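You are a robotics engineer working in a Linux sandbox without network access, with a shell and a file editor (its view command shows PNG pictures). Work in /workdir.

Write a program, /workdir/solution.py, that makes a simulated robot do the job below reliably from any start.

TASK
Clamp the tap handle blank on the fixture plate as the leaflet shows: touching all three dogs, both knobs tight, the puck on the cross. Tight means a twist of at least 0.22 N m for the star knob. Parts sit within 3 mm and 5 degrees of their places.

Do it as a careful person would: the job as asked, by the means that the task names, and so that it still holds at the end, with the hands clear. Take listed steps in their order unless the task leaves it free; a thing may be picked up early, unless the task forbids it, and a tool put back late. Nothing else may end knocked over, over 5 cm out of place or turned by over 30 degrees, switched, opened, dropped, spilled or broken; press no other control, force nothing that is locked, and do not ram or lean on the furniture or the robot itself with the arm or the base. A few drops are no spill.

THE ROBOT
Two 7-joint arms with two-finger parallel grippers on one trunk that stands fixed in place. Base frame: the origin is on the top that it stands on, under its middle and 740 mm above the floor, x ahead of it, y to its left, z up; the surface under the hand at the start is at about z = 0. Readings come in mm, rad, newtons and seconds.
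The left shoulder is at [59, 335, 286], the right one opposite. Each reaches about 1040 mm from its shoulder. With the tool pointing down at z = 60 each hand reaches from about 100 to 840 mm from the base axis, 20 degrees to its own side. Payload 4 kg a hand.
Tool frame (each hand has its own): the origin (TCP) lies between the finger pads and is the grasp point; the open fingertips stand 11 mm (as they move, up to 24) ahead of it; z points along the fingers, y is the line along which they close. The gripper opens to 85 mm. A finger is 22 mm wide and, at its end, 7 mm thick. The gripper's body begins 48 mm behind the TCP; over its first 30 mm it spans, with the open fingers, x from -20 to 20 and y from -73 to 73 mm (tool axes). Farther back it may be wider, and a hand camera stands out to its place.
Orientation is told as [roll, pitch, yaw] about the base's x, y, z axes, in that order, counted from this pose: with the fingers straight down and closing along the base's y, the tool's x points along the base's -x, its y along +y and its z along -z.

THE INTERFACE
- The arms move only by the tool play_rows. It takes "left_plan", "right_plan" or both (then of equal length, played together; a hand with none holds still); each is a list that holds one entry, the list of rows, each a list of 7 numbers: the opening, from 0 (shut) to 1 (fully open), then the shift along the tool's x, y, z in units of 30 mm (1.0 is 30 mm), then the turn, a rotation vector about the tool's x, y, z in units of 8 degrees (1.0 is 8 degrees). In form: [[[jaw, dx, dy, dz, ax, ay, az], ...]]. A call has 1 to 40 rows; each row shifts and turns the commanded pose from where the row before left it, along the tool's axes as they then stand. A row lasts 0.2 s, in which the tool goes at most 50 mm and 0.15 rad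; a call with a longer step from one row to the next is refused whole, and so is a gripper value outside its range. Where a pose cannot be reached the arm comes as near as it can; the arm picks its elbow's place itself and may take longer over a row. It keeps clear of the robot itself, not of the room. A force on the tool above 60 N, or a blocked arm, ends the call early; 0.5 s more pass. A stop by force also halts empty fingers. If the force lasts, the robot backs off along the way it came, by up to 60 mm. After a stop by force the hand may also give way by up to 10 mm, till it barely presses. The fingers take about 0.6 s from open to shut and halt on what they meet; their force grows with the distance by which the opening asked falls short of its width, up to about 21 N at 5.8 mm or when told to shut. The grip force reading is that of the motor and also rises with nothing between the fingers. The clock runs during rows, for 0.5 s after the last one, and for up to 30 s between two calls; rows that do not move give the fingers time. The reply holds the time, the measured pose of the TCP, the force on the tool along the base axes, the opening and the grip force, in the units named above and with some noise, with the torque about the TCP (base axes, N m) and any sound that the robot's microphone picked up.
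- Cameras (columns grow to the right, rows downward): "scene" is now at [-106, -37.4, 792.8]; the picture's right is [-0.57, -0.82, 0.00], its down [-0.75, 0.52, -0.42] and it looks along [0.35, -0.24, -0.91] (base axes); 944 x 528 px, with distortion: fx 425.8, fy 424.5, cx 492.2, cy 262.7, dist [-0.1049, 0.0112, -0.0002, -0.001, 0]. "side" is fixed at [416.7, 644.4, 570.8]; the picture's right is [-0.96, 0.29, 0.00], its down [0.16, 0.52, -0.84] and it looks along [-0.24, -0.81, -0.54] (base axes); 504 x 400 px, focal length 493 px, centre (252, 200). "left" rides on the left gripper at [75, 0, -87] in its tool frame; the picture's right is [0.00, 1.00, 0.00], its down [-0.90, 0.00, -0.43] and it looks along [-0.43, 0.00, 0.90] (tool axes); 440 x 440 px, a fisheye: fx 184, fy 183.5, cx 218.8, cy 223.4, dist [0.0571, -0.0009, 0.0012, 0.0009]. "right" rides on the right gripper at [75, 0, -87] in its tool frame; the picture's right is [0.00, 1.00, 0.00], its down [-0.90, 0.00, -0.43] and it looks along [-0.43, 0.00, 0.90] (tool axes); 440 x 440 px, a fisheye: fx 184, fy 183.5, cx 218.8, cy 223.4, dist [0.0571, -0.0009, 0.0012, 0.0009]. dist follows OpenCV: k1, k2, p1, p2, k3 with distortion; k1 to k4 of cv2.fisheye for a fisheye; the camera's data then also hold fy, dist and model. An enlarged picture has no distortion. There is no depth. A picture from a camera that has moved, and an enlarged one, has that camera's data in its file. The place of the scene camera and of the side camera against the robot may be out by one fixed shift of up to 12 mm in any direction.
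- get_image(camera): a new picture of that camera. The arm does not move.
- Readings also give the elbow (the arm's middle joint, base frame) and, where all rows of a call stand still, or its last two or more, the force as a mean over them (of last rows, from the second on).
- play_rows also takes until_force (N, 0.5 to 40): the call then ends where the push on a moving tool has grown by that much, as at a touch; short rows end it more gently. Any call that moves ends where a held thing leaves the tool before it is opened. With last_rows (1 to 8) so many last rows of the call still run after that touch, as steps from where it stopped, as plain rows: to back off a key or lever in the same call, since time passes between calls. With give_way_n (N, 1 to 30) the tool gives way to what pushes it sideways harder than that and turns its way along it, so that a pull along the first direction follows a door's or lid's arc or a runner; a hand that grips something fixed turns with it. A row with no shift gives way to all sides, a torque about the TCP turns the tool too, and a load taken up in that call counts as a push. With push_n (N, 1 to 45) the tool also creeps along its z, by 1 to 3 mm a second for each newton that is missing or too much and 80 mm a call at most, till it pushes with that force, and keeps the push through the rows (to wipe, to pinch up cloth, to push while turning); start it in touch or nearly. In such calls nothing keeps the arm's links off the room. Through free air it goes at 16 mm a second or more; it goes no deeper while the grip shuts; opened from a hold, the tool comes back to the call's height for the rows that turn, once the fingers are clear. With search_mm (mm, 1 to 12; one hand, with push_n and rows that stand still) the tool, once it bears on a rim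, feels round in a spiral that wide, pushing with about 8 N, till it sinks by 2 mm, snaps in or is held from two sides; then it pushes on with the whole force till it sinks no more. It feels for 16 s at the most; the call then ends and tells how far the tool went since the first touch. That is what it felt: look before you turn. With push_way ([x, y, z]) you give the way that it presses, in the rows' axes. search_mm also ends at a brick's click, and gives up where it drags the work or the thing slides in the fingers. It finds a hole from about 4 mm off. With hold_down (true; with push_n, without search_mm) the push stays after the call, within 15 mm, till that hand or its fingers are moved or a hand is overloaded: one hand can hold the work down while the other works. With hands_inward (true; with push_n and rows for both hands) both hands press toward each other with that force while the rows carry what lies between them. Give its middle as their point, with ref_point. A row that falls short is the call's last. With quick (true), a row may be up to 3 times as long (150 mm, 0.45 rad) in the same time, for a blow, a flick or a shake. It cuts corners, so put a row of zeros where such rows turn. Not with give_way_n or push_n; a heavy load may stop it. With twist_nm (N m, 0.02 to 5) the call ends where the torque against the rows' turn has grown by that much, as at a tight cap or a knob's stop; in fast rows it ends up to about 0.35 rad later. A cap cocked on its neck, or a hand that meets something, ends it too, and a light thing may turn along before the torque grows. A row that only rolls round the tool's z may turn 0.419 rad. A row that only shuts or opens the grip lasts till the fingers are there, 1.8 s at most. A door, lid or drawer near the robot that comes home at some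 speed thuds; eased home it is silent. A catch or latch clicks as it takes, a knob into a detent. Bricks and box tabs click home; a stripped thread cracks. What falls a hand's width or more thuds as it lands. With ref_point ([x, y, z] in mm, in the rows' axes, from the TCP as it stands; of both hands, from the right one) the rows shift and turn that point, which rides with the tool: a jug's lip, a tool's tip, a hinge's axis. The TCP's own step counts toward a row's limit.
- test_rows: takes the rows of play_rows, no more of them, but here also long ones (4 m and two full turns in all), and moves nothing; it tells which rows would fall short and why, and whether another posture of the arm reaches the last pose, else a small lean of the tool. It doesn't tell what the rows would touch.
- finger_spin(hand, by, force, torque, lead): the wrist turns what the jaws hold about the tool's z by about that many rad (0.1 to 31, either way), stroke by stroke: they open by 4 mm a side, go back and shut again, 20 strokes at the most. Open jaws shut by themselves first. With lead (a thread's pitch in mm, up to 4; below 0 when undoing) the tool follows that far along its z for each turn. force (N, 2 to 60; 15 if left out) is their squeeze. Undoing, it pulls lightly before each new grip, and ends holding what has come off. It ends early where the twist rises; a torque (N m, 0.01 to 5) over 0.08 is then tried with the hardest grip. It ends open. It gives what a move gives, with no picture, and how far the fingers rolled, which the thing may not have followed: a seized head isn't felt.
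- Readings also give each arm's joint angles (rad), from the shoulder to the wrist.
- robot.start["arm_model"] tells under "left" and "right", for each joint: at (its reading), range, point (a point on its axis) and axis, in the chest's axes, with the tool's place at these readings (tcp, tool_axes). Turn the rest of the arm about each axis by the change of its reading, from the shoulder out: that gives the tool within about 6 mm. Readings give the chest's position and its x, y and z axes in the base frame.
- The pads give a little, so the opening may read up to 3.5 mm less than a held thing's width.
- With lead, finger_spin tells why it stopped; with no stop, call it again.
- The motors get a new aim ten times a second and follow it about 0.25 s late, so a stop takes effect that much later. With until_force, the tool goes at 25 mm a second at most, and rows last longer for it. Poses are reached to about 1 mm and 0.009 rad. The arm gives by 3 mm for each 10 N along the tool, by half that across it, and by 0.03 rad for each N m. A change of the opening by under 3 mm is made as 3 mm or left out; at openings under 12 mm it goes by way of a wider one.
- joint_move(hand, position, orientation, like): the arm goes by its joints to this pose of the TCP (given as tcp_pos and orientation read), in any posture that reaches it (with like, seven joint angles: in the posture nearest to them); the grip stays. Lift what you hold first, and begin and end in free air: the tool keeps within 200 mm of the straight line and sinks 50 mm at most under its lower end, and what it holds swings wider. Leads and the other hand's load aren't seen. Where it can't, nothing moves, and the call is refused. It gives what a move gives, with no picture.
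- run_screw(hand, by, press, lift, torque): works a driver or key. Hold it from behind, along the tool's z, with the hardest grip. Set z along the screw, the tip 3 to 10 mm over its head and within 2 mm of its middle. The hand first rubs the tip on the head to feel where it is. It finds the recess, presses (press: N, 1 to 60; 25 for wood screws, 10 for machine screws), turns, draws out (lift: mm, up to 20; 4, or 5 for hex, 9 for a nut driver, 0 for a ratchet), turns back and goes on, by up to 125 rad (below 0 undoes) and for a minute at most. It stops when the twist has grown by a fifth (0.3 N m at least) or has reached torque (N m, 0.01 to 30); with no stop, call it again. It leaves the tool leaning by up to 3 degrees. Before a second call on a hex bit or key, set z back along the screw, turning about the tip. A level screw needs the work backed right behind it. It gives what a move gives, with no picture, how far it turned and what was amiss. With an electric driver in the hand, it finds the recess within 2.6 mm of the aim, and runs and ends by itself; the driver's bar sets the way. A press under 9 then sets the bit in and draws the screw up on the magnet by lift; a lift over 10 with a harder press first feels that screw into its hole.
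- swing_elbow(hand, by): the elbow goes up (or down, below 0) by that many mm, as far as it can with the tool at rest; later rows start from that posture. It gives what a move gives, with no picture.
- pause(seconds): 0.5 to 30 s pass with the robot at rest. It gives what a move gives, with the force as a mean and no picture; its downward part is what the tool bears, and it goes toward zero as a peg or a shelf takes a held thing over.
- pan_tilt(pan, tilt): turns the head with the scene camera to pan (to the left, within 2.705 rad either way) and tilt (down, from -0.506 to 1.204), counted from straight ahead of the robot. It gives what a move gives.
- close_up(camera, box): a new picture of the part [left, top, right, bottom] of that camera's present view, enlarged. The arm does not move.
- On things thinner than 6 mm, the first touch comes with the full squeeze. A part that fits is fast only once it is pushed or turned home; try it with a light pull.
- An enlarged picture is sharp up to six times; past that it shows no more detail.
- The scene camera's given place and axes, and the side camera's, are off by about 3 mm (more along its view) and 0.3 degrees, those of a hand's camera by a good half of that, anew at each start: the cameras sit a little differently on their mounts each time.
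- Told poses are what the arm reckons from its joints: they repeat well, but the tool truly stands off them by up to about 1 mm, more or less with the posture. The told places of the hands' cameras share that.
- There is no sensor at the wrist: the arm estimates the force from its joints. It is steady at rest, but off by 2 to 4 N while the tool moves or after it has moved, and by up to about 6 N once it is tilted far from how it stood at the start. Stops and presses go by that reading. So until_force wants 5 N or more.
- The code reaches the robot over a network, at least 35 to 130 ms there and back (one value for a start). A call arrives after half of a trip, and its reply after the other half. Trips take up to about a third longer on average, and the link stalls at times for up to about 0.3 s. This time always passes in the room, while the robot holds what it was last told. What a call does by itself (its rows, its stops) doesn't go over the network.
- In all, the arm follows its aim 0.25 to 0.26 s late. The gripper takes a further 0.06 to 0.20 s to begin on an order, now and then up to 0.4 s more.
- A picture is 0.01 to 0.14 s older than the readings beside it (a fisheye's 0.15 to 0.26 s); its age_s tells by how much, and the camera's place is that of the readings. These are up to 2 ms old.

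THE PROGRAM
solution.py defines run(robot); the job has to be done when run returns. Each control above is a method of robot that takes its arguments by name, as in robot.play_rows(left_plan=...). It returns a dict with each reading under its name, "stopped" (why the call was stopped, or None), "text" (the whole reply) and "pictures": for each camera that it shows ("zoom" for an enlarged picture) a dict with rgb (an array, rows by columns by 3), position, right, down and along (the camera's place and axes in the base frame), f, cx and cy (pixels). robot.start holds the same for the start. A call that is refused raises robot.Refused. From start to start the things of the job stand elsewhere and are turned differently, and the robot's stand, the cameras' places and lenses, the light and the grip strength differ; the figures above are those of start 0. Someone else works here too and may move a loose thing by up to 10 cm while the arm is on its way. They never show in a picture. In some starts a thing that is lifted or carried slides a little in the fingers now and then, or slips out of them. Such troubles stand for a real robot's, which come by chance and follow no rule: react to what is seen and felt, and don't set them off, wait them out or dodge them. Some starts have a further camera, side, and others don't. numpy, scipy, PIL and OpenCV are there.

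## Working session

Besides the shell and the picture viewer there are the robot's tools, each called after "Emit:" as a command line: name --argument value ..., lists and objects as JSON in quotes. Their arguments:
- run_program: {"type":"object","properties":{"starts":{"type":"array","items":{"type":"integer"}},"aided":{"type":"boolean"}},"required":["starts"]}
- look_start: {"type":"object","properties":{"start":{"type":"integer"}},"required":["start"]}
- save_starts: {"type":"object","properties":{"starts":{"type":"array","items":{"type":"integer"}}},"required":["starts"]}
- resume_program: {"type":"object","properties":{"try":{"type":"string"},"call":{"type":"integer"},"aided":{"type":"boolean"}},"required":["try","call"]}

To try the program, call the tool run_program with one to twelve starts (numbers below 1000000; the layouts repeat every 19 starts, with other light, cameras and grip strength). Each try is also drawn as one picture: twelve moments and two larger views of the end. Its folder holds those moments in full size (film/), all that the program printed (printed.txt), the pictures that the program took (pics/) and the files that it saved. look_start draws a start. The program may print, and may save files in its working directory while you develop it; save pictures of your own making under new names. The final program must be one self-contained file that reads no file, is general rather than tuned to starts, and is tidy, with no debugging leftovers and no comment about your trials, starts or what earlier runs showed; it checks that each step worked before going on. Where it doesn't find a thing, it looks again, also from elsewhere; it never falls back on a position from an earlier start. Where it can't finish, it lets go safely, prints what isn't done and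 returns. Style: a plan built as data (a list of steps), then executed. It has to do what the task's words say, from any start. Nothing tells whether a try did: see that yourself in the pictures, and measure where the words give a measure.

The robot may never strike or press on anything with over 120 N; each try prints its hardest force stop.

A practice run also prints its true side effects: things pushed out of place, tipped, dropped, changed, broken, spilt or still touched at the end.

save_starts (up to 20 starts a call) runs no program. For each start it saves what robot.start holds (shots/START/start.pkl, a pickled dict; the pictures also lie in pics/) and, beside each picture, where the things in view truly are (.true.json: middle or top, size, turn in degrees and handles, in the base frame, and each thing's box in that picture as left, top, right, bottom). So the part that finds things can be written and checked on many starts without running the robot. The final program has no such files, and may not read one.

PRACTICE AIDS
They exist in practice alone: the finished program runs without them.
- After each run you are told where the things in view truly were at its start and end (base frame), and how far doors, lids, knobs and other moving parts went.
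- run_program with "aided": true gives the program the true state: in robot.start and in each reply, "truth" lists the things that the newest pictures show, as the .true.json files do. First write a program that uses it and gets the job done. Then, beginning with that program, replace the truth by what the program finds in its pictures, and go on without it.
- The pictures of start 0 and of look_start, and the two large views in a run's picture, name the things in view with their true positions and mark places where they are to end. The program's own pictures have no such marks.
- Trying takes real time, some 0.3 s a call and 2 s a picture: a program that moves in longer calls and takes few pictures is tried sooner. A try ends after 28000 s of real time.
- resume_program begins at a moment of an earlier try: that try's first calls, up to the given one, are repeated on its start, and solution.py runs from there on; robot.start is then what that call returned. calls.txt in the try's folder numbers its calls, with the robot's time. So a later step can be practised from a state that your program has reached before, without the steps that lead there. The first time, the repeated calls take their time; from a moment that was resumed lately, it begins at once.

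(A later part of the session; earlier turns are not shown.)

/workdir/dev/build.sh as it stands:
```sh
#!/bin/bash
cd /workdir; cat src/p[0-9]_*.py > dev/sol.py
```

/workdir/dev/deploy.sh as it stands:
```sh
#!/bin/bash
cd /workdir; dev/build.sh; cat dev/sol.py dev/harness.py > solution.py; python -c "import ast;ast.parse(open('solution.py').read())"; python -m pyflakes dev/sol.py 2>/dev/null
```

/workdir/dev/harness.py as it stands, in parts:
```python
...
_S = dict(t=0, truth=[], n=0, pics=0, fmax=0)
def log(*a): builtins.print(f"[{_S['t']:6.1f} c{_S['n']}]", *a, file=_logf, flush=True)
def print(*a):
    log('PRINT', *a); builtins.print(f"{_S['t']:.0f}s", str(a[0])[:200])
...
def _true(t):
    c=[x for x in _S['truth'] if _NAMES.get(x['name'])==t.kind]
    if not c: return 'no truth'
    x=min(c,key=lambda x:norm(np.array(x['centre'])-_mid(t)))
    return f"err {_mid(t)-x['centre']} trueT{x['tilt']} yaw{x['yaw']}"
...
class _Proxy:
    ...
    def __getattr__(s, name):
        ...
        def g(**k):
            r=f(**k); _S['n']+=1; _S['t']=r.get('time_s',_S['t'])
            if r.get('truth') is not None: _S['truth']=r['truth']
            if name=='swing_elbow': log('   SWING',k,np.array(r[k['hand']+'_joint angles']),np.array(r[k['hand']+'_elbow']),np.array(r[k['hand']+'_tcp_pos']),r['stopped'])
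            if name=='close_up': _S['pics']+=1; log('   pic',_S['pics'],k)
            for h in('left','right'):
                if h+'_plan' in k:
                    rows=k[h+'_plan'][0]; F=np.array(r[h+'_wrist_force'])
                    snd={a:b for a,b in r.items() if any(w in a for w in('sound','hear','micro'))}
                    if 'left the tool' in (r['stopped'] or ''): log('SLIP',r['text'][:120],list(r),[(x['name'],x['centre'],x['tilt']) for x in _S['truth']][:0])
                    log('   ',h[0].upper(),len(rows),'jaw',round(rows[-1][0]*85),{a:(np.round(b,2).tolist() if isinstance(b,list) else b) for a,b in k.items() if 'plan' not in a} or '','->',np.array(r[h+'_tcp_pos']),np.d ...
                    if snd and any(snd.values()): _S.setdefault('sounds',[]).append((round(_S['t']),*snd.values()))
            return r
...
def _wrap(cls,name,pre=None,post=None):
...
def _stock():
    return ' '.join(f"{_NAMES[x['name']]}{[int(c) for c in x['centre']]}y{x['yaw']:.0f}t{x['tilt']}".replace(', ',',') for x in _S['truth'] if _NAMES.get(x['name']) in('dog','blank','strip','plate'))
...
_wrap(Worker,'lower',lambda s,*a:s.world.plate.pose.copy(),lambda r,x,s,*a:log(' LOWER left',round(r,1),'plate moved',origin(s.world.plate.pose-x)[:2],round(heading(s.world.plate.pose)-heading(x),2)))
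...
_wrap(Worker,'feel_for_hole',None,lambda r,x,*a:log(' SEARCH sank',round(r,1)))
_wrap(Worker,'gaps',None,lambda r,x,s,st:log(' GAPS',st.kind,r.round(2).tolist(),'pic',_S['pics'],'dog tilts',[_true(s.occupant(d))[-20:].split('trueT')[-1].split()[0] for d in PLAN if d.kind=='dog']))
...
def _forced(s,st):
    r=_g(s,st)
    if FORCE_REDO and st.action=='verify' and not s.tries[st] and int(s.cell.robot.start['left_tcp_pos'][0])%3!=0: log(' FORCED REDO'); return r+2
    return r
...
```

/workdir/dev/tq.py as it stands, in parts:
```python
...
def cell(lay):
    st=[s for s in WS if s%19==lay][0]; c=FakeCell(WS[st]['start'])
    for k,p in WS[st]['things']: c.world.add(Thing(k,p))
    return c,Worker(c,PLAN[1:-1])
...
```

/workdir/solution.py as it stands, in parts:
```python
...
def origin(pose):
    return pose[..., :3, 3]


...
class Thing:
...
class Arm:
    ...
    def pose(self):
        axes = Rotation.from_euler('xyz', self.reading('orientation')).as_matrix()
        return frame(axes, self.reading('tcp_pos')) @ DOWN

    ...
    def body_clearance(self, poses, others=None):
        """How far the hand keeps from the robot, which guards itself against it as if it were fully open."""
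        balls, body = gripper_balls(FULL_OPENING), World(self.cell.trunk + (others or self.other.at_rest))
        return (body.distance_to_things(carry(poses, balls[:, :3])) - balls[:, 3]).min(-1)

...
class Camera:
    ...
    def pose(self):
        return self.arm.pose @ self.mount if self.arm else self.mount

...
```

```bash
cd /workdir; grep -n "start_thread\|can_follow\|body_clearance" src/*.py | cut -c1-160; cat > /tmp/h.py <<'E'
s=open('/workdir/dev/harness.py').read()
if 'THREAD' not in s:
    s=s.replace("_wrap(Worker,'feel_for_hole'","_wrap(Worker,'start_thread',None,lambda r,x,s,arm:log(' THREAD',r,_true(Thing('knob',arm.pose@arm.hold)),_stock()))\n_wrap(Arm,'can_follow',None,lambda r,x,s,*p:r or log(' CANNOT FOLLOW',origin(p[0]),s.body_clearance(np.array(p))))\n_wrap(Worker,'feel_for_hole'")
    s=s.replace("int(s.cell.robot.start['left_tcp_pos'][0])%2","int(s.cell.robot.start['left_tcp_pos'][0])%3!=0")
    open('/workdir/dev/harness.py','w').write(s)
E
python /tmp/h.py; bash dev/deploy.sh; tail -5 solution.py | cut -c1-150
```

```text
src/p3_arm.py:128:    def body_clearance(self, poses, others=None):
src/p3_arm.py:154:            links, body = self.link_clearance(joints, others), self.body_clearance(poses, others)
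src/p3_arm.py:191:    def can_follow(self, *poses):
src/p6_grips.py:140:                       self.arm.body_clearance(stations).min(1) - 4], 0)
src/p8_work.py:89:        if not arm.can_follow(goal, shift(z=HIGH) @ goal):
src/p8_work.py:206:    def start_thread(self, arm):
src/p8_work.py:222:            return left < 8 and (self.start_thread(arm) or self.feel_for_hole(arm) < 6 and self.start_thread(arm))
src/p8_work.py:239:            if arm.body_clearance(path).min() < 15 and not arm.can_follow(*path):
    else: exec(open('/workdir/dev/resume.py').read(),globals()); _resume(proxy)
    try: _run(proxy)
    except BaseException:
        log(traceback.format_exc()); builtins.print(traceback.format_exc()[-900:])
    builtins.print(f"sim {_S['t']:.0f}s real {time.time()-t0:.0f}s cpu {time.process_time():.0f}s calls {_S['n']} pics {_S['pics']} mem {resource.getr
```

Emit:
run_program --starts '[97,109,100,98,132,124]' --aided true

```text
start 97: the program ran to its end; ended at 140 s after 78 calls; force stops 0; side effects: none; picture: runs/036_start97/film.png
truly, at the start (base frame, mm): fixture plate middle [220.0, -100.0, 35.0], turned -90.0 degrees; brass stop dog middle [284.0, 282.0, 30.0], turned 72.0 degrees; brass stop dog middle [279.0, 244.0, 30.0], turned 173.0 degrees; brass stop dog middle [269.0, 104.0, 30.0], turned -154.0 degrees; fiberboard spoil strip middle [315.0, -543.0, 26.0], turned -2.0 degrees; walnut tap handle blank middle [317.0, -456.0, 34.0], turned -2.0 degrees; touch-off puck middle [322.0, 105.0, 20.0], turned -11.0 degrees; heel post middle [90.0, 264.0, 11.0], turned -93.0 degrees; clamp bar middle [260.0, -376.0, 28.0], turned -92.0 degrees; heel post middle [271.0, 146.0, 35.0], turned -169.0 degrees; clamp bar middle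 [380.0, -379.0, 28.0], turned -92.0 degrees; star knob middle [364.0, 263.0, 24.0], turned -146.0 degrees; star knob middle [218.0, 136.0, 24.0], turned 83.0 degrees; fixture leaflet middle [497.0, -71.0, 133.0], turned -86.0 degrees; pin board middle [250.0, 200.0, 14.0], turned -93.0 degrees
truly, at the end (base frame, mm): fixture plate middle [220.0, -100.0, 35.0], turned -90.0 degrees; brass stop dog middle [284.0, 282.0, 30.0], turned 72.0 degrees; brass stop dog middle [279.0, 244.0, 30.0], turned 173.0 degrees; brass stop dog middle [269.0, 104.0, 30.0], turned -154.0 degrees; fiberboard spoil strip middle [315.0, -543.0, 26.0], turned -2.0 degrees; walnut tap handle blank middle [317.0, -456.0, 34.0], turned -2.0 degrees; touch-off puck middle [322.0, 105.0, 20.0], turned -11.0 degrees; heel post middle [90.0, 264.0, 11.0], turned -93.0 degrees; clamp bar middle [260.0, -376.0, 28.0], turned -92.0 degrees; heel post middle [271.0, 146.0, 35.0], turned -169.0 degrees; clamp bar middle [380.0, -379.0, 28.0], turned -92.0 degrees; star knob middle [364.0, 263.0, 24.0], turned -146.0 degrees; star knob middle [218.0, 136.0, 24.0], turned 83.0 degrees; pin board middle [250.0, 200.0, 14.0], turned -93.0 degrees; blue towel middle [122.0, -697.0, 24.0], its own corners [[118.0, -642.0, 1.0], [-6.0, -675.0, 15.0], [117.0, -745.0, 48.0], [249.0, -610.0, 1.0]], 22% lying open; stock board middle [317.0, -458.0, 11.0], turned -92.0 degrees
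e 2006, in g
    r=f(*a,**k)
  File "solution.py", line 1800, in put
    self.pick(move)
    ~~~~~~~~~^^^^^^
  File "solution.py", line 2006, in g
    r=f(*a,**k)
  File "solution.py", line 1621, in pick
    self.approach(move)
    ~~~~~~~~~~~~~^^^^^^
  File "solution.py", line 1564, in approach
    if not arm.can_follow(goal, shift(z=HIGH) @ goal):
           ~~~~~~~~~~~~~~^^^^^^^^^^^^^^^^^^^^^^^^^^^^
  File "solution.py", line 2006, in g
    r=f(*a,**k)
  File "solution.py", line 527, in can_follow
    return 'fall short' not in self.cell.robot.test_rows(**{self.side + '_plan': [self.rows(poses)]})['text']
                               ~~~~~~~~~~~~~~~~~~~~~~~~~^^^^^^^^^^^^^^^^^^^^^^^^^^^^^^^^^^^^^^^^^^^^^
  File "solution.py", line 1995, in g
    rows=k[h+'_plan'][0]; F=np.array(r[h+'_wrist_force'])
                                     ~^^^^^^^^^^^^^^^^^^
KeyError: 'left_wrist_force'

sim 140s real 281s cpu 24s calls 78 pics 39 mem 221

start 109: the program ran to its end; ended at 143 s after 79 calls; force stops 0; side effects: none; picture: runs/036_start109/film.png
truly, at the start (base frame, mm): fixture plate middle [268.0, -79.0, 35.0], turned 164.0 degrees; brass stop dog middle [184.0, 353.0, 30.0], turned 92.0 degrees; brass stop dog middle [243.0, 290.0, 27.0], turned -20.0 degrees; brass stop dog middle [133.0, 228.0, 8.0], turned -96.0 degrees; fiberboard spoil strip middle [303.0, -452.0, 26.0], turned 8.0 degrees; walnut tap handle blank middle [291.0, -366.0, 34.0], turned 8.0 degrees; touch-off puck middle [279.0, 140.0, 16.0], turned -82.0 degrees; heel post middle [455.0, 248.0, 11.0], turned 85.0 degrees; clamp bar middle [221.0, -297.0, 28.0], turned -82.0 degrees; heel post middle [138.0, 209.0, 11.0], turned 85.0 degrees; clamp bar middle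 [340.0, -281.0, 28.0], turned -82.0 degrees; star knob middle [392.0, 321.0, 24.0], turned -12.0 degrees; star knob middle [358.0, 189.0, 24.0], turned -145.0 degrees; fixture leaflet middle [570.0, -15.0, 133.0], turned -90.0 degrees; green t-shirt middle [548.0, 728.0, 48.0], its own corners (two of the hem, then the upper outer ends) [[642.0, 736.0, 7.0], [537.0, 708.0, 6.0], [629.0, 857.0, 16.0], [617.0, 668.0, 5.0]], the middle of its top edge [438.0, 760.0, 9.0], 12% lying open; shirt tub middle [540.0, 750.0, 43.0], turned -90.0 degrees
truly, at the end (base frame, mm): fixture plate middle [268.0, -79.0, 35.0], turned 164.0 degrees; brass stop dog middle [184.0, 353.0, 30.0], turned 92.0 degrees; brass stop dog middle [243.0, 290.0, 27.0], turned -20.0 degrees; brass stop dog middle [133.0, 228.0, 8.0], turned -96.0 degrees; fiberboard spoil strip middle [303.0, -452.0, 26.0], turned 8.0 degrees; walnut tap handle blank middle [291.0, -366.0, 34.0], turned 8.0 degrees; touch-off puck middle [279.0, 140.0, 16.0], turned -82.0 degrees; heel post middle [455.0, 248.0, 11.0], turned 85.0 degrees; clamp bar middle [221.0, -297.0, 28.0], turned -82.0 degrees; heel post middle [138.0, 209.0, 11.0], turned 85.0 degrees; clamp bar middle [340.0, -281.0, 28.0], turned -82.0 degrees; star knob middle [392.0, 321.0, 24.0], turned -12.0 degrees; star knob middle [358.0, 189.0, 24.0], turned -145.0 degrees; pin board middle [286.0, 248.0, 14.0], turned -94.0 degrees; folded green t-shirt middle [144.0, 766.0, 29.0], turned -89.0 degrees; folded green t-shirt middle [161.0, 771.0, 9.0], turned -91.0 degrees
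 2006, in g
    r=f(*a,**k)
  File "solution.py", line 1800, in put
    self.pick(move)
    ~~~~~~~~~^^^^^^
  File "solution.py", line 2006, in g
    r=f(*a,**k)
  File "solution.py", line 1621, in pick
    self.approach(move)
    ~~~~~~~~~~~~~^^^^^^
  File "solution.py", line 1564, in approach
    if not arm.can_follow(goal, shift(z=HIGH) @ goal):
           ~~~~~~~~~~~~~~^^^^^^^^^^^^^^^^^^^^^^^^^^^^
  File "solution.py", line 2006, in g
    r=f(*a,**k)
  File "solution.py", line 527, in can_follow
    return 'fall short' not in self.cell.robot.test_rows(**{self.side + '_plan': [self.rows(poses)]})['text']
                               ~~~~~~~~~~~~~~~~~~~~~~~~~^^^^^^^^^^^^^^^^^^^^^^^^^^^^^^^^^^^^^^^^^^^^^
  File "solution.py", line 1995, in g
    rows=k[h+'_plan'][0]; F=np.array(r[h+'_wrist_force'])
                                     ~^^^^^^^^^^^^^^^^^^
KeyError: 'right_wrist_force'

sim 143s real 269s cpu 24s calls 79 pics 39 mem 221

start 100: the program ran to its end; ended at 133 s after 77 calls; force stops 0; side effects: none; picture: runs/036_start100/film.png
truly, at the start (base frame, mm): fixture plate middle [270.0, -150.0, 35.0], turned -90.0 degrees; brass stop dog middle [262.0, 41.0, 18.0], turned -121.0 degrees; brass stop dog middle [220.0, 258.0, 18.0], turned 22.0 degrees; brass stop dog middle [405.0, 9.0, 8.0], turned 1.0 degrees; fiberboard spoil strip middle [292.0, -557.0, 26.0], turned 0.0 degrees; walnut tap handle blank middle [292.0, -470.0, 34.0], turned 0.0 degrees; touch-off puck middle [314.0, 64.0, 20.0], turned 33.0 degrees; heel post middle [271.0, 262.0, 15.0], turned 178.0 degrees; clamp bar middle [231.0, -392.0, 28.0], turned -90.0 degrees; heel post middle [404.0, 103.0, 35.0], turned 166.0 degrees; clamp bar middle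 [351.0, -391.0, 28.0], turned -90.0 degrees; star knob middle [373.0, 228.0, 24.0], turned 27.0 degrees; star knob middle [386.0, 157.0, 24.0], turned -86.0 degrees; fixture leaflet middle [569.0, -278.0, 133.0], turned -93.0 degrees; pin board middle [290.0, 150.0, 14.0], turned -90.0 degrees; stock board middle [292.0, -472.0, 11.0], turned -90.0 degrees
truly, at the end (base frame, mm): fixture plate middle [270.0, -150.0, 35.0], turned -90.0 degrees; brass stop dog middle [262.0, 41.0, 18.0], turned -121.0 degrees; brass stop dog middle [220.0, 258.0, 18.0], turned 22.0 degrees; brass stop dog middle [405.0, 9.0, 8.0], turned 1.0 degrees; fiberboard spoil strip middle [292.0, -557.0, 26.0], turned 0.0 degrees; walnut tap handle blank middle [292.0, -470.0, 34.0], turned 0.0 degrees; touch-off puck middle [314.0, 64.0, 20.0], turned 33.0 degrees; heel post middle [271.0, 262.0, 15.0], turned 178.0 degrees; clamp bar middle [231.0, -392.0, 28.0], turned -90.0 degrees; heel post middle [404.0, 103.0, 35.0], turned 166.0 degrees; clamp bar middle [351.0, -391.0, 28.0], turned -90.0 degrees; star knob middle [373.0, 228.0, 24.0], turned 27.0 degrees; star knob middle [386.0, 157.0, 24.0], turned -86.0 degrees; pin board middle [290.0, 150.0, 14.0], turned -90.0 degrees; folded green t-shirt middle [144.0, 666.0, 29.0], turned -89.0 degrees; folded green t-shirt middle [161.0, 671.0, 9.0], turned -91.0 degrees
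 2006, in g
    r=f(*a,**k)
  File "solution.py", line 1800, in put
    self.pick(move)
    ~~~~~~~~~^^^^^^
  File "solution.py", line 2006, in g
    r=f(*a,**k)
  File "solution.py", line 1621, in pick
    self.approach(move)
    ~~~~~~~~~~~~~^^^^^^
  File "solution.py", line 1564, in approach
    if not arm.can_follow(goal, shift(z=HIGH) @ goal):
           ~~~~~~~~~~~~~~^^^^^^^^^^^^^^^^^^^^^^^^^^^^
  File "solution.py", line 2006, in g
    r=f(*a,**k)
  File "solution.py", line 527, in can_follow
    return 'fall short' not in self.cell.robot.test_rows(**{self.side + '_plan': [self.rows(poses)]})['text']
                               ~~~~~~~~~~~~~~~~~~~~~~~~~^^^^^^^^^^^^^^^^^^^^^^^^^^^^^^^^^^^^^^^^^^^^^
  File "solution.py", line 1995, in g
    rows=k[h+'_plan'][0]; F=np.array(r[h+'_wrist_force'])
                                     ~^^^^^^^^^^^^^^^^^^
KeyError: 'right_wrist_force'

sim 133s real 271s cpu 24s calls 77 pics 39 mem 221

start 98: the program ran to its end; ended at 142 s after 78 calls; force stops 0; side effects: none; picture: runs/036_start98/film.png
truly, at the start (base frame, mm): fixture plate middle [270.0, -150.0, 35.0], turned -90.0 degrees; brass stop dog middle [235.0, 293.0, 8.0], turned 180.0 degrees; brass stop dog middle [413.0, 150.0, 18.0], turned 43.0 degrees; brass stop dog middle [245.0, 154.0, 30.0], turned -118.0 degrees; fiberboard spoil strip middle [306.0, -557.0, 26.0], turned -2.0 degrees; walnut tap handle blank middle [308.0, -470.0, 34.0], turned -2.0 degrees; touch-off puck middle [332.0, 39.0, 15.0], turned -8.0 degrees; heel post middle [193.0, 258.0, 23.0], turned 80.0 degrees; clamp bar middle [251.0, -390.0, 28.0], turned -92.0 degrees; heel post middle [279.0, 52.0, 35.0], turned 165.0 degrees; clamp bar middle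 [371.0, -394.0, 28.0], turned -92.0 degrees; star knob middle [426.0, 208.0, 14.0], turned 49.0 degrees; star knob middle [164.0, 96.0, 12.0], turned 40.0 degrees; fixture leaflet middle [570.0, -167.0, 133.0], turned -89.0 degrees; pin board middle [290.0, 150.0, 14.0], turned -90.0 degrees; stock board middle [308.0, -472.0, 11.0], turned -92.0 degrees
truly, at the end (base frame, mm): fixture plate middle [270.0, -150.0, 35.0], turned -90.0 degrees; brass stop dog middle [235.0, 293.0, 8.0], turned 180.0 degrees; brass stop dog middle [413.0, 150.0, 18.0], turned 43.0 degrees; brass stop dog middle [245.0, 154.0, 30.0], turned -118.0 degrees; fiberboard spoil strip middle [306.0, -557.0, 26.0], turned -2.0 degrees; walnut tap handle blank middle [308.0, -470.0, 34.0], turned -2.0 degrees; touch-off puck middle [332.0, 39.0, 15.0], turned -8.0 degrees; heel post middle [193.0, 258.0, 23.0], turned 80.0 degrees; clamp bar middle [251.0, -390.0, 28.0], turned -92.0 degrees; heel post middle [279.0, 52.0, 35.0], turned 165.0 degrees; clamp bar middle [371.0, -394.0, 28.0], turned -92.0 degrees; star knob middle [426.0, 208.0, 14.0], turned 49.0 degrees; star knob middle [164.0, 96.0, 12.0], turned 40.0 degrees; pin board middle [290.0, 150.0, 14.0], turned -90.0 degrees; blue towel middle [172.0, -747.0, 24.0], its own corners [[167.0, -692.0, 1.0], [44.0, -725.0, 15.0], [166.0, -795.0, 48.0], [298.0, -660.0, 1.0]], 22% lying open; stock board middle [308.0, -472.0, 11.0], turned -92.0 degrees
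e 2006, in g
    r=f(*a,**k)
  File "solution.py", line 1800, in put
    self.pick(move)
    ~~~~~~~~~^^^^^^
  File "solution.py", line 2006, in g
    r=f(*a,**k)
  File "solution.py", line 1621, in pick
    self.approach(move)
    ~~~~~~~~~~~~~^^^^^^
  File "solution.py", line 1564, in approach
    if not arm.can_follow(goal, shift(z=HIGH) @ goal):
           ~~~~~~~~~~~~~~^^^^^^^^^^^^^^^^^^^^^^^^^^^^
  File "solution.py", line 2006, in g
    r=f(*a,**k)
  File "solution.py", line 527, in can_follow
    return 'fall short' not in self.cell.robot.test_rows(**{self.side + '_plan': [self.rows(poses)]})['text']
                               ~~~~~~~~~~~~~~~~~~~~~~~~~^^^^^^^^^^^^^^^^^^^^^^^^^^^^^^^^^^^^^^^^^^^^^
  File "solution.py", line 1995, in g
    rows=k[h+'_plan'][0]; F=np.array(r[h+'_wrist_force'])
                                     ~^^^^^^^^^^^^^^^^^^
KeyError: 'left_wrist_force'

sim 142s real 278s cpu 23s calls 78 pics 39 mem 221

start 132: the program ran to its end; ended at 131 s after 82 calls; force stops 0; side effects: none; picture: runs/036_start132/film.png
truly, at the start (base frame, mm): fixture plate middle [270.0, -100.0, 35.0], turned -90.0 degrees; brass stop dog middle [169.0, 242.0, 18.0], turned 7.0 degrees; brass stop dog middle [160.0, 174.0, 13.0], turned 102.0 degrees; brass stop dog middle [246.0, 192.0, 30.0], turned -72.0 degrees; fiberboard spoil strip middle [289.0, -501.0, 26.0], turned -1.0 degrees; walnut tap handle blank middle [291.0, -414.0, 34.0], turned -1.0 degrees; touch-off puck middle [278.0, 74.0, 14.0], turned -12.0 degrees; heel post middle [200.0, 296.0, 35.0], turned -66.0 degrees; clamp bar middle [232.0, -336.0, 28.0], turned -91.0 degrees; heel post middle [333.0, 121.0, 35.0], turned -146.0 degrees; clamp bar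 middle [352.0, -337.0, 28.0], turned -91.0 degrees; star knob middle [418.0, 115.0, 12.0], turned 66.0 degrees; star knob middle [321.0, 177.0, 24.0], turned -90.0 degrees; fixture leaflet middle [568.0, -43.0, 133.0], turned -88.0 degrees; pin board middle [290.0, 200.0, 14.0], turned -90.0 degrees; green t-shirt middle [548.0, 678.0, 48.0], its own corners (two of the hem, then the upper outer ends) [[642.0, 686.0, 7.0], [537.0, 659.0, 6.0], [628.0, 807.0, 16.0], [617.0, 618.0, 5.0]], the middle of its top edge [437.0, 710.0, 9.0], 12% lying open
truly, at the end (base frame, mm): fixture plate middle [270.0, -100.0, 35.0], turned -90.0 degrees; brass stop dog middle [169.0, 242.0, 18.0], turned 7.0 degrees; brass stop dog middle [160.0, 174.0, 13.0], turned 102.0 degrees; brass stop dog middle [246.0, 192.0, 30.0], turned -72.0 degrees; fiberboard spoil strip middle [289.0, -501.0, 26.0], turned -1.0 degrees; walnut tap handle blank middle [291.0, -414.0, 34.0], turned -1.0 degrees; touch-off puck middle [278.0, 74.0, 14.0], turned -12.0 degrees; heel post middle [200.0, 296.0, 35.0], turned -66.0 degrees; clamp bar middle [232.0, -336.0, 28.0], turned -91.0 degrees; heel post middle [333.0, 121.0, 35.0], turned -146.0 degrees; clamp bar middle [352.0, -337.0, 28.0], turned -91.0 degrees; star knob middle [418.0, 115.0, 12.0], turned 66.0 degrees; star knob middle [321.0, 177.0, 24.0], turned -90.0 degrees; pin board middle [290.0, 200.0, 14.0], turned -90.0 degrees; blue towel middle [172.0, -697.0, 24.0], its own corners [[168.0, -642.0, 1.0], [44.0, -675.0, 15.0], [167.0, -745.0, 48.0], [299.0, -610.0, 1.0]], 22% lying open; fixture leaflet middle [568.0, -43.0, 133.0], turned -88.0 degrees
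e 2006, in g
    r=f(*a,**k)
  File "solution.py", line 1800, in put
    self.pick(move)
    ~~~~~~~~~^^^^^^
  File "solution.py", line 2006, in g
    r=f(*a,**k)
  File "solution.py", line 1621, in pick
    self.approach(move)
    ~~~~~~~~~~~~~^^^^^^
  File "solution.py", line 1564, in approach
    if not arm.can_follow(goal, shift(z=HIGH) @ goal):
           ~~~~~~~~~~~~~~^^^^^^^^^^^^^^^^^^^^^^^^^^^^
  File "solution.py", line 2006, in g
    r=f(*a,**k)
  File "solution.py", line 527, in can_follow
    return 'fall short' not in self.cell.robot.test_rows(**{self.side + '_plan': [self.rows(poses)]})['text']
                               ~~~~~~~~~~~~~~~~~~~~~~~~~^^^^^^^^^^^^^^^^^^^^^^^^^^^^^^^^^^^^^^^^^^^^^
  File "solution.py", line 1995, in g
    rows=k[h+'_plan'][0]; F=np.array(r[h+'_wrist_force'])
                                     ~^^^^^^^^^^^^^^^^^^
KeyError: 'left_wrist_force'

sim 131s real 267s cpu 24s calls 82 pics 41 mem 221

start 124: the program ran to its end; ended at 120 s after 77 calls; force stops 0; side effects: none; picture: runs/036_start124/film.png
truly, at the start (base frame, mm): fixture plate middle [265.0, -97.0, 35.0], turned 170.0 degrees; brass stop dog middle [240.0, 176.0, 30.0], turned -84.0 degrees; brass stop dog middle [180.0, 62.0, 30.0], turned -179.0 degrees; brass stop dog middle [265.0, 112.0, 30.0], turned 128.0 degrees; fiberboard spoil strip middle [300.0, -542.0, 26.0], turned 2.0 degrees; walnut tap handle blank middle [297.0, -455.0, 34.0], turned 2.0 degrees; touch-off puck middle [346.0, 55.0, 20.0], turned -170.0 degrees; heel post middle [265.0, 26.0, 11.0], turned 71.0 degrees; clamp bar middle [236.0, -379.0, 28.0], turned -88.0 degrees; heel post middle [167.0, 101.0, 23.0], turned 19.0 degrees; clamp bar middle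 [355.0, -376.0, 28.0], turned -88.0 degrees; star knob middle [369.0, 219.0, 24.0], turned 76.0 degrees; star knob middle [384.0, 144.0, 24.0], turned 149.0 degrees; fixture leaflet middle [574.0, -94.0, 133.0], turned -92.0 degrees; pin board middle [290.0, 150.0, 14.0], turned -90.0 degrees; stock board middle [297.0, -457.0, 11.0], turned -88.0 degrees
truly, at the end (base frame, mm): fixture plate middle [265.0, -97.0, 35.0], turned 170.0 degrees; brass stop dog middle [240.0, 176.0, 30.0], turned -84.0 degrees; brass stop dog middle [180.0, 62.0, 30.0], turned -179.0 degrees; brass stop dog middle [265.0, 112.0, 30.0], turned 128.0 degrees; fiberboard spoil strip middle [300.0, -542.0, 26.0], turned 2.0 degrees; walnut tap handle blank middle [297.0, -455.0, 34.0], turned 2.0 degrees; touch-off puck middle [346.0, 55.0, 20.0], turned -170.0 degrees; heel post middle [265.0, 26.0, 11.0], turned 71.0 degrees; clamp bar middle [236.0, -379.0, 28.0], turned -88.0 degrees; heel post middle [167.0, 101.0, 23.0], turned 19.0 degrees; clamp bar middle [355.0, -376.0, 28.0], turned -88.0 degrees; star knob middle [369.0, 219.0, 24.0], turned 76.0 degrees; star knob middle [384.0, 144.0, 24.0], turned 149.0 degrees; pin board middle [290.0, 150.0, 14.0], turned -90.0 degrees; folded green t-shirt middle [144.0, 666.0, 29.0], turned -89.0 degrees; folded green t-shirt middle [161.0, 671.0, 9.0], turned -91.0 degrees
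 2006, in g
    r=f(*a,**k)
  File "solution.py", line 1800, in put
    self.pick(move)
    ~~~~~~~~~^^^^^^
  File "solution.py", line 2006, in g
    r=f(*a,**k)
  File "solution.py", line 1621, in pick
    self.approach(move)
    ~~~~~~~~~~~~~^^^^^^
  File "solution.py", line 1564, in approach
    if not arm.can_follow(goal, shift(z=HIGH) @ goal):
           ~~~~~~~~~~~~~~^^^^^^^^^^^^^^^^^^^^^^^^^^^^
  File "solution.py", line 2006, in g
    r=f(*a,**k)
  File "solution.py", line 527, in can_follow
    return 'fall short' not in self.cell.robot.test_rows(**{self.side + '_plan': [self.rows(poses)]})['text']
                               ~~~~~~~~~~~~~~~~~~~~~~~~~^^^^^^^^^^^^^^^^^^^^^^^^^^^^^^^^^^^^^^^^^^^^^
  File "solution.py", line 1995, in g
    rows=k[h+'_plan'][0]; F=np.array(r[h+'_wrist_force'])
                                     ~^^^^^^^^^^^^^^^^^^
KeyError: 'right_wrist_force'

sim 120s real 233s cpu 23s calls 77 pics 39 mem 221
```

```bash
cd /workdir; python - <<'E'
s=open('/workdir/dev/harness.py').read()
s=s.replace("                if h+'_plan' in k:\n","                if h+'_plan' in k and name=='test_rows':\n                    if 'fall short' in r['text']: log('   TEST',r['text'][:200])\n                elif h+'_plan' in k:\n")
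s=s.replace("r=f(**k); _S['n']+=1;","r=f(**k); _S['n']+=1;")
s=s.replace("builtins.print(traceback.format_exc()[-900:])","builtins.print(traceback.format_exc()[-300:])")
open('/workdir/dev/harness.py','w').write(s)
E
bash dev/deploy.sh; sed -n '/^class _Proxy/,/^def _wrap/p' dev/harness.py | cut -c1-170; tail -3 runs/036_start97/calls.txt | cut -c1-200
```

```text
class _Proxy:
    def __init__(s, r): s.r=r; s.start=r.start; s.Refused=r.Refused
    def __getattr__(s, name):
        f=getattr(s.r,name)
        def g(**k):
            r=f(**k); _S['n']+=1; _S['t']=r.get('time_s',_S['t'])
            if r.get('truth') is not None: _S['truth']=r['truth']
            if name=='swing_elbow': log('   SWING',k,np.array(r[k['hand']+'_joint angles']),np.array(r[k['hand']+'_elbow']),np.array(r[k['hand']+'_tcp_pos']),r['stopped']
            if name=='close_up': _S['pics']+=1; log('   pic',_S['pics'],k)
            for h in('left','right'):
                if h+'_plan' in k and name=='test_rows':
                    if 'fall short' in r['text']: log('   TEST',r['text'][:200])
                elif h+'_plan' in k:
                    rows=k[h+'_plan'][0]; F=np.array(r[h+'_wrist_force'])
                    snd={a:b for a,b in r.items() if any(w in a for w in('sound','hear','micro'))}
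                    if 'left the tool' in (r['stopped'] or ''): log('SLIP',r['text'][:120],list(r),[(x['name'],x['centre'],x['tilt']) for x in _S['truth']][:0])
                    log('   ',h[0].upper(),len(rows),'jaw',round(rows[-1][0]*85),{a:(np.round(b,2).tolist() if isinstance(b,list) else b) for a,b in k.items() if 'plan' n
                    if snd and any(snd.values()): _S.setdefault('sounds',[]).append((round(_S['t']),*snd.values()))
            return r
        return g
def _wrap(cls,name,pre=None,post=None):
76 139.6 s play_rows
77 139.8 s close_up
78 139.9 s test_rows
```

Emit:
run_program --starts '[97,109,100,98]' --aided true

```text
start 97: the program ran to its end; ended at 563 s after 360 calls; force stops 0; side effects: none; picture: runs/037_start97/film.png
truly, at the start (base frame, mm): fixture plate middle [220.0, -100.0, 35.0], turned -90.0 degrees; brass stop dog middle [284.0, 282.0, 30.0], turned 72.0 degrees; brass stop dog middle [279.0, 244.0, 30.0], turned 173.0 degrees; brass stop dog middle [269.0, 104.0, 30.0], turned -154.0 degrees; fiberboard spoil strip middle [315.0, -543.0, 26.0], turned -2.0 degrees; walnut tap handle blank middle [317.0, -456.0, 34.0], turned -2.0 degrees; touch-off puck middle [322.0, 105.0, 20.0], turned -11.0 degrees; heel post middle [90.0, 264.0, 11.0], turned -93.0 degrees; clamp bar middle [260.0, -376.0, 28.0], turned -92.0 degrees; heel post middle [271.0, 146.0, 35.0], turned -169.0 degrees; clamp bar middle [380.0, -379.0, 28.0], turned -92.0 degrees; star knob middle [364.0, 263.0, 24.0], turned -146.0 degrees; star knob middle [218.0, 136.0, 24.0], turned 83.0 degrees; fixture leaflet middle [497.0, -71.0, 133.0], turned -86.0 degrees; pin board middle [250.0, 200.0, 14.0], turned -93.0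 degrees
truly, at the end (base frame, mm): fixture plate middle [220.0, -100.0, 35.0], turned -90.0 degrees; brass stop dog middle [290.0, -55.0, 22.0], turned -49.0 degrees; brass stop dog middle [245.0, 35.0, 22.0], turned -170.0 degrees; brass stop dog middle [290.0, -190.0, 22.0], turned 154.0 degrees; fiberboard spoil strip middle [255.0, -97.0, 22.0], turned 90.0 degrees; walnut tap handle blank middle [255.0, -97.0, 38.0], turned 90.0 degrees; touch-off puck middle [322.0, 105.0, 20.0], turned -11.0 degrees; heel post middle [90.0, 264.0, 11.0], turned -92.0 degrees; clamp bar middle [260.0, -376.0, 28.0], turned -92.0 degrees; heel post middle [155.0, -10.0, 27.0], turned -156.0 degrees; clamp bar middle [380.0, -379.0, 28.0], turned -92.0 degrees; star knob middle [364.0, 263.0, 24.0], turned -146.0 degrees; star knob middle [218.0, 136.0, 24.0], turned 83.0 degrees; blue towel middle [122.0, -697.0, 24.0], its own corners [[118.0, -642.0, 1.0], [-6.0, -675.0, 15.0], [117.0, -745.0, 48.0], [249.0, -610.0, 1.0]], 22% lying open; folded green t-shirt middle [93.0, 716.0, 29.0], turned -89.0 degrees; folded green t-shirt middle [110.0, 721.0, 9.0], turned -91.0 degrees
471s Trouble with "put the post at (90, -65)": there is no way to take the post
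488s Trouble with "put the post at (90, -65)": there is no way to take the post
493s Trouble with "put the post at (90, -65)": there is no way to take the post
499s Trouble with "put the post at (90, -65)": there is no way to take the post
504s Trouble with "put the post at (90, -65)": there is no way to take the post
508s Trouble with "put the post at (90, -65)": there is no way to take the post
512s Trouble with "put the post at (90, -65)": there is no way to take the post
537s Trouble with "put the post at (90, -65)": the fingers closed to 0 mm, which is not the width of the post
543s Trouble with "put the post at (90, -65)": there is no way to take the post
547s Trouble with "put the post at (90, -65)": there is no way to take the post
551s Trouble with "put the post at (90, -65)": there is no way to take the post
555s Trouble with "put the post at (90, -65)": there is no way to take the post
563s Not done: put the post at (90, -65); put the bar at (-90, -20); put the bar at (90, -20); put the knob at (-90, -20); put the knob at (90, -20); snug the blank at (-2.4, 34.9); square the bar at (-90,
sim 563s real 925s cpu 37s calls 360 pics 111 mem 221

start 109: the program ran to its end; ended at 1113 s after 684 calls; force stops 0; side effects: none; picture: runs/037_start109/film.png
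truly, at the start (base frame, mm): fixture plate middle [268.0, -79.0, 35.0], turned 164.0 degrees; brass stop dog middle [184.0, 353.0, 30.0], turned 92.0 degrees; brass stop dog middle [243.0, 290.0, 27.0], turned -20.0 degrees; brass stop dog middle [133.0, 228.0, 8.0], turned -96.0 degrees; fiberboard spoil strip middle [303.0, -452.0, 26.0], turned 8.0 degrees; walnut tap handle blank middle [291.0, -366.0, 34.0], turned 8.0 degrees; touch-off puck middle [279.0, 140.0, 16.0], turned -82.0 degrees; heel post middle [455.0, 248.0, 11.0], turned 85.0 degrees; clamp bar middle [221.0, -297.0, 28.0], turned -82.0 degrees; heel post middle [138.0, 209.0, 11.0], turned 85.0 degrees; clamp bar middle [340.0, -281.0, 28.0], turned -82.0 degrees; star knob middle [392.0, 321.0, 24.0], turned -12.0 degrees; star knob middle [358.0, 189.0, 24.0], turned -145.0 degrees; fixture leaflet middle [570.0, -15.0, 133.0], turned -90.0 degrees; green t-shirt middle [548.0, 728.0, 48.0], its own corners (two of the hem, then the upper outer ends) [[642.0, 736.0, 7.0], [537.0, 708.0, 6.0], [629.0, 857.0, 16.0], [617.0, 668.0, 5.0]], the middle of its top edge [438.0, 760.0, 9.0], 12% lying open; shirt tub middle [540.0, 750.0, 43.0], turned -90.0 degrees
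truly, at the end (base frame, mm): fixture plate middle [268.0, -80.0, 35.0], turned 164.0 degrees; brass stop dog middle [392.0, -140.0, 22.0], turned -173.0 degrees; brass stop dog middle [292.0, -160.0, 22.0], turned -29.0 degrees; brass stop dog middle [163.0, -123.0, 22.0], turned -158.0 degrees; fiberboard spoil strip middle [261.0, -114.0, 22.0], turned -16.0 degrees; walnut tap handle blank middle [261.0, -114.0, 38.0], turned -16.0 degrees; touch-off puck middle [262.0, -114.0, 58.0], turned -97.0 degrees; heel post middle [372.0, -41.0, 27.0], turned 86.0 degrees; clamp bar middle [361.0, -81.0, 56.0], turned 164.0 degrees; heel post middle [199.0, 7.0, 27.0], turned 175.0 degrees; clamp bar middle [188.0, -33.0, 56.0], turned 164.0 degrees; star knob middle [360.0, -85.0, 73.0], turned -100.0 degrees; star knob middle [187.0, -36.0, 73.0], turned -62.0 degrees; blue towel middle [172.0, -647.0, 24.0], its own corners [[167.0, -592.0, 1.0], [44.0, -625.0, 15.0], [166.0, -695.0, 48.0], [298.0, -560.0, 1.0]], 22% lying open; folded green t-shirt middle [144.0, 766.0, 29.0], turned -89.0 degrees; folded green t-shirt middle [161.0, 771.0, 9.0], turned -91.0 degrees
1112s The blank is clamped.
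sim 1112s real 1971s cpu 42s calls 684 pics 162 mem 221

start 100: the program ran to its end; ended at 1044 s after 630 calls; force stops 0; side effects: none; picture: runs/037_start100/film.png
truly, at the start (base frame, mm): fixture plate middle [270.0, -150.0, 35.0], turned -90.0 degrees; brass stop dog middle [262.0, 41.0, 18.0], turned -121.0 degrees; brass stop dog middle [220.0, 258.0, 18.0], turned 22.0 degrees; brass stop dog middle [405.0, 9.0, 8.0], turned 1.0 degrees; fiberboard spoil strip middle [292.0, -557.0, 26.0], turned 0.0 degrees; walnut tap handle blank middle [292.0, -470.0, 34.0], turned 0.0 degrees; touch-off puck middle [314.0, 64.0, 20.0], turned 33.0 degrees; heel post middle [271.0, 262.0, 15.0], turned 178.0 degrees; clamp bar middle [231.0, -392.0, 28.0], turned -90.0 degrees; heel post middle [404.0, 103.0, 35.0], turned 166.0 degrees; clamp bar middle [351.0, -391.0, 28.0], turned -90.0 degrees; star knob middle [373.0, 228.0, 24.0], turned 27.0 degrees; star knob middle [386.0, 157.0, 24.0], turned -86.0 degrees; fixture leaflet middle [569.0, -278.0, 133.0], turned -93.0 degrees; pin board middle [290.0, 150.0, 14.0], turned -90.0 degrees; stock board middle [292.0, -472.0, 11.0], turned -90.0 degrees
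truly, at the end (base frame, mm): fixture plate middle [270.0, -150.0, 35.0], turned -90.0 degrees; brass stop dog middle [295.0, -14.0, 22.0], turned -105.0 degrees; brass stop dog middle [340.0, -105.0, 22.0], turned -11.0 degrees; brass stop dog middle [340.0, -240.0, 22.0], turned 13.0 degrees; fiberboard spoil strip middle [305.0, -148.0, 22.0], turned 90.0 degrees; walnut tap handle blank middle [305.0, -147.0, 38.0], turned 90.0 degrees; touch-off puck middle [305.0, -147.0, 58.0], turned -28.0 degrees; heel post middle [205.0, -240.0, 27.0], turned -116.0 degrees; clamp bar middle [246.0, -240.0, 56.0], turned -90.0 degrees; heel post middle [205.0, -60.0, 27.0], turned -122.0 degrees; clamp bar middle [245.0, -60.0, 56.0], turned -90.0 degrees; star knob middle [250.0, -240.0, 73.0], turned -81.0 degrees; star knob middle [250.0, -60.0, 73.0], turned -65.0 degrees; folded green t-shirt middle [144.0, 666.0, 29.0], turned -89.0 degrees; blue towel middle [172.0, -747.0, 24.0], its own corners [[167.0, -692.0, 1.0], [44.0, -725.0, 15.0], [166.0, -795.0, 48.0], [298.0, -660.0, 1.0]], 22% lying open; folded green t-shirt middle [161.0, 671.0, 9.0], turned -91.0 degrees
1042s The blank is clamped.
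sim 1042s real 1868s cpu 41s calls 630 pics 152 mem 221

start 98: the program ran to its end; ended at 1377 s after 852 calls; force stops 0; side effects: none; picture: runs/037_start98/film.png
truly, at the start (base frame, mm): fixture plate middle [270.0, -150.0, 35.0], turned -90.0 degrees; brass stop dog middle [235.0, 293.0, 8.0], turned 180.0 degrees; brass stop dog middle [413.0, 150.0, 18.0], turned 43.0 degrees; brass stop dog middle [245.0, 154.0, 30.0], turned -118.0 degrees; fiberboard spoil strip middle [306.0, -557.0, 26.0], turned -2.0 degrees; walnut tap handle blank middle [308.0, -470.0, 34.0], turned -2.0 degrees; touch-off puck middle [332.0, 39.0, 15.0], turned -8.0 degrees; heel post middle [193.0, 258.0, 23.0], turned 80.0 degrees; clamp bar middle [251.0, -390.0, 28.0], turned -92.0 degrees; heel post middle [279.0, 52.0, 35.0], turned 165.0 degrees; clamp bar middle [371.0, -394.0, 28.0], turned -92.0 degrees; star knob middle [426.0, 208.0, 14.0], turned 49.0 degrees; star knob middle [164.0, 96.0, 12.0], turned 40.0 degrees; fixture leaflet middle [570.0, -167.0, 133.0], turned -89.0 degrees; pin board middle [290.0, 150.0, 14.0], turned -90.0 degrees; stock board middle [308.0, -472.0, 11.0], turned -92.0 degrees
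truly, at the end (base frame, mm): fixture plate middle [270.0, -148.0, 35.0], turned -90.0 degrees; brass stop dog middle [341.0, -238.0, 22.0], turned -53.0 degrees; brass stop dog middle [341.0, -103.0, 22.0], turned -54.0 degrees; brass stop dog middle [295.0, -13.0, 22.0], turned -34.0 degrees; fiberboard spoil strip middle [305.0, -146.0, 22.0], turned 90.0 degrees; walnut tap handle blank middle [305.0, -145.0, 38.0], turned 90.0 degrees; touch-off puck middle [305.0, -146.0, 58.0], turned -7.0 degrees; heel post middle [206.0, -238.0, 27.0], turned -112.0 degrees; clamp bar middle [246.0, -58.0, 56.0], turned -90.0 degrees; heel post middle [206.0, -58.0, 27.0], turned 167.0 degrees; clamp bar middle [246.0, -238.0, 56.0], turned -90.0 degrees; star knob middle [250.0, -238.0, 73.0], turned -134.0 degrees; star knob middle [250.0, -58.0, 73.0], turned -65.0 degrees; folded green t-shirt middle [144.0, 666.0, 29.0], turned -89.0 degrees; folded green t-shirt middle [161.0, 671.0, 9.0], turned -91.0 degrees; blue towel middle [172.0, -747.0, 24.0], its own corners [[167.0, -692.0, 1.0], [44.0, -725.0, 15.0], [166.0, -795.0, 48.0], [298.0, -660.0, 1.0]], 22% lying open
625s Trouble with "put the bar at (-90, -20)": the bar slipped out of the fingers
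712s Trouble with "put the knob at (-90, -20)": the knob slipped out of the fingers
1376s The blank is clamped.
sim 1376s real 2332s cpu 44s calls 852 pics 198 mem 221
```

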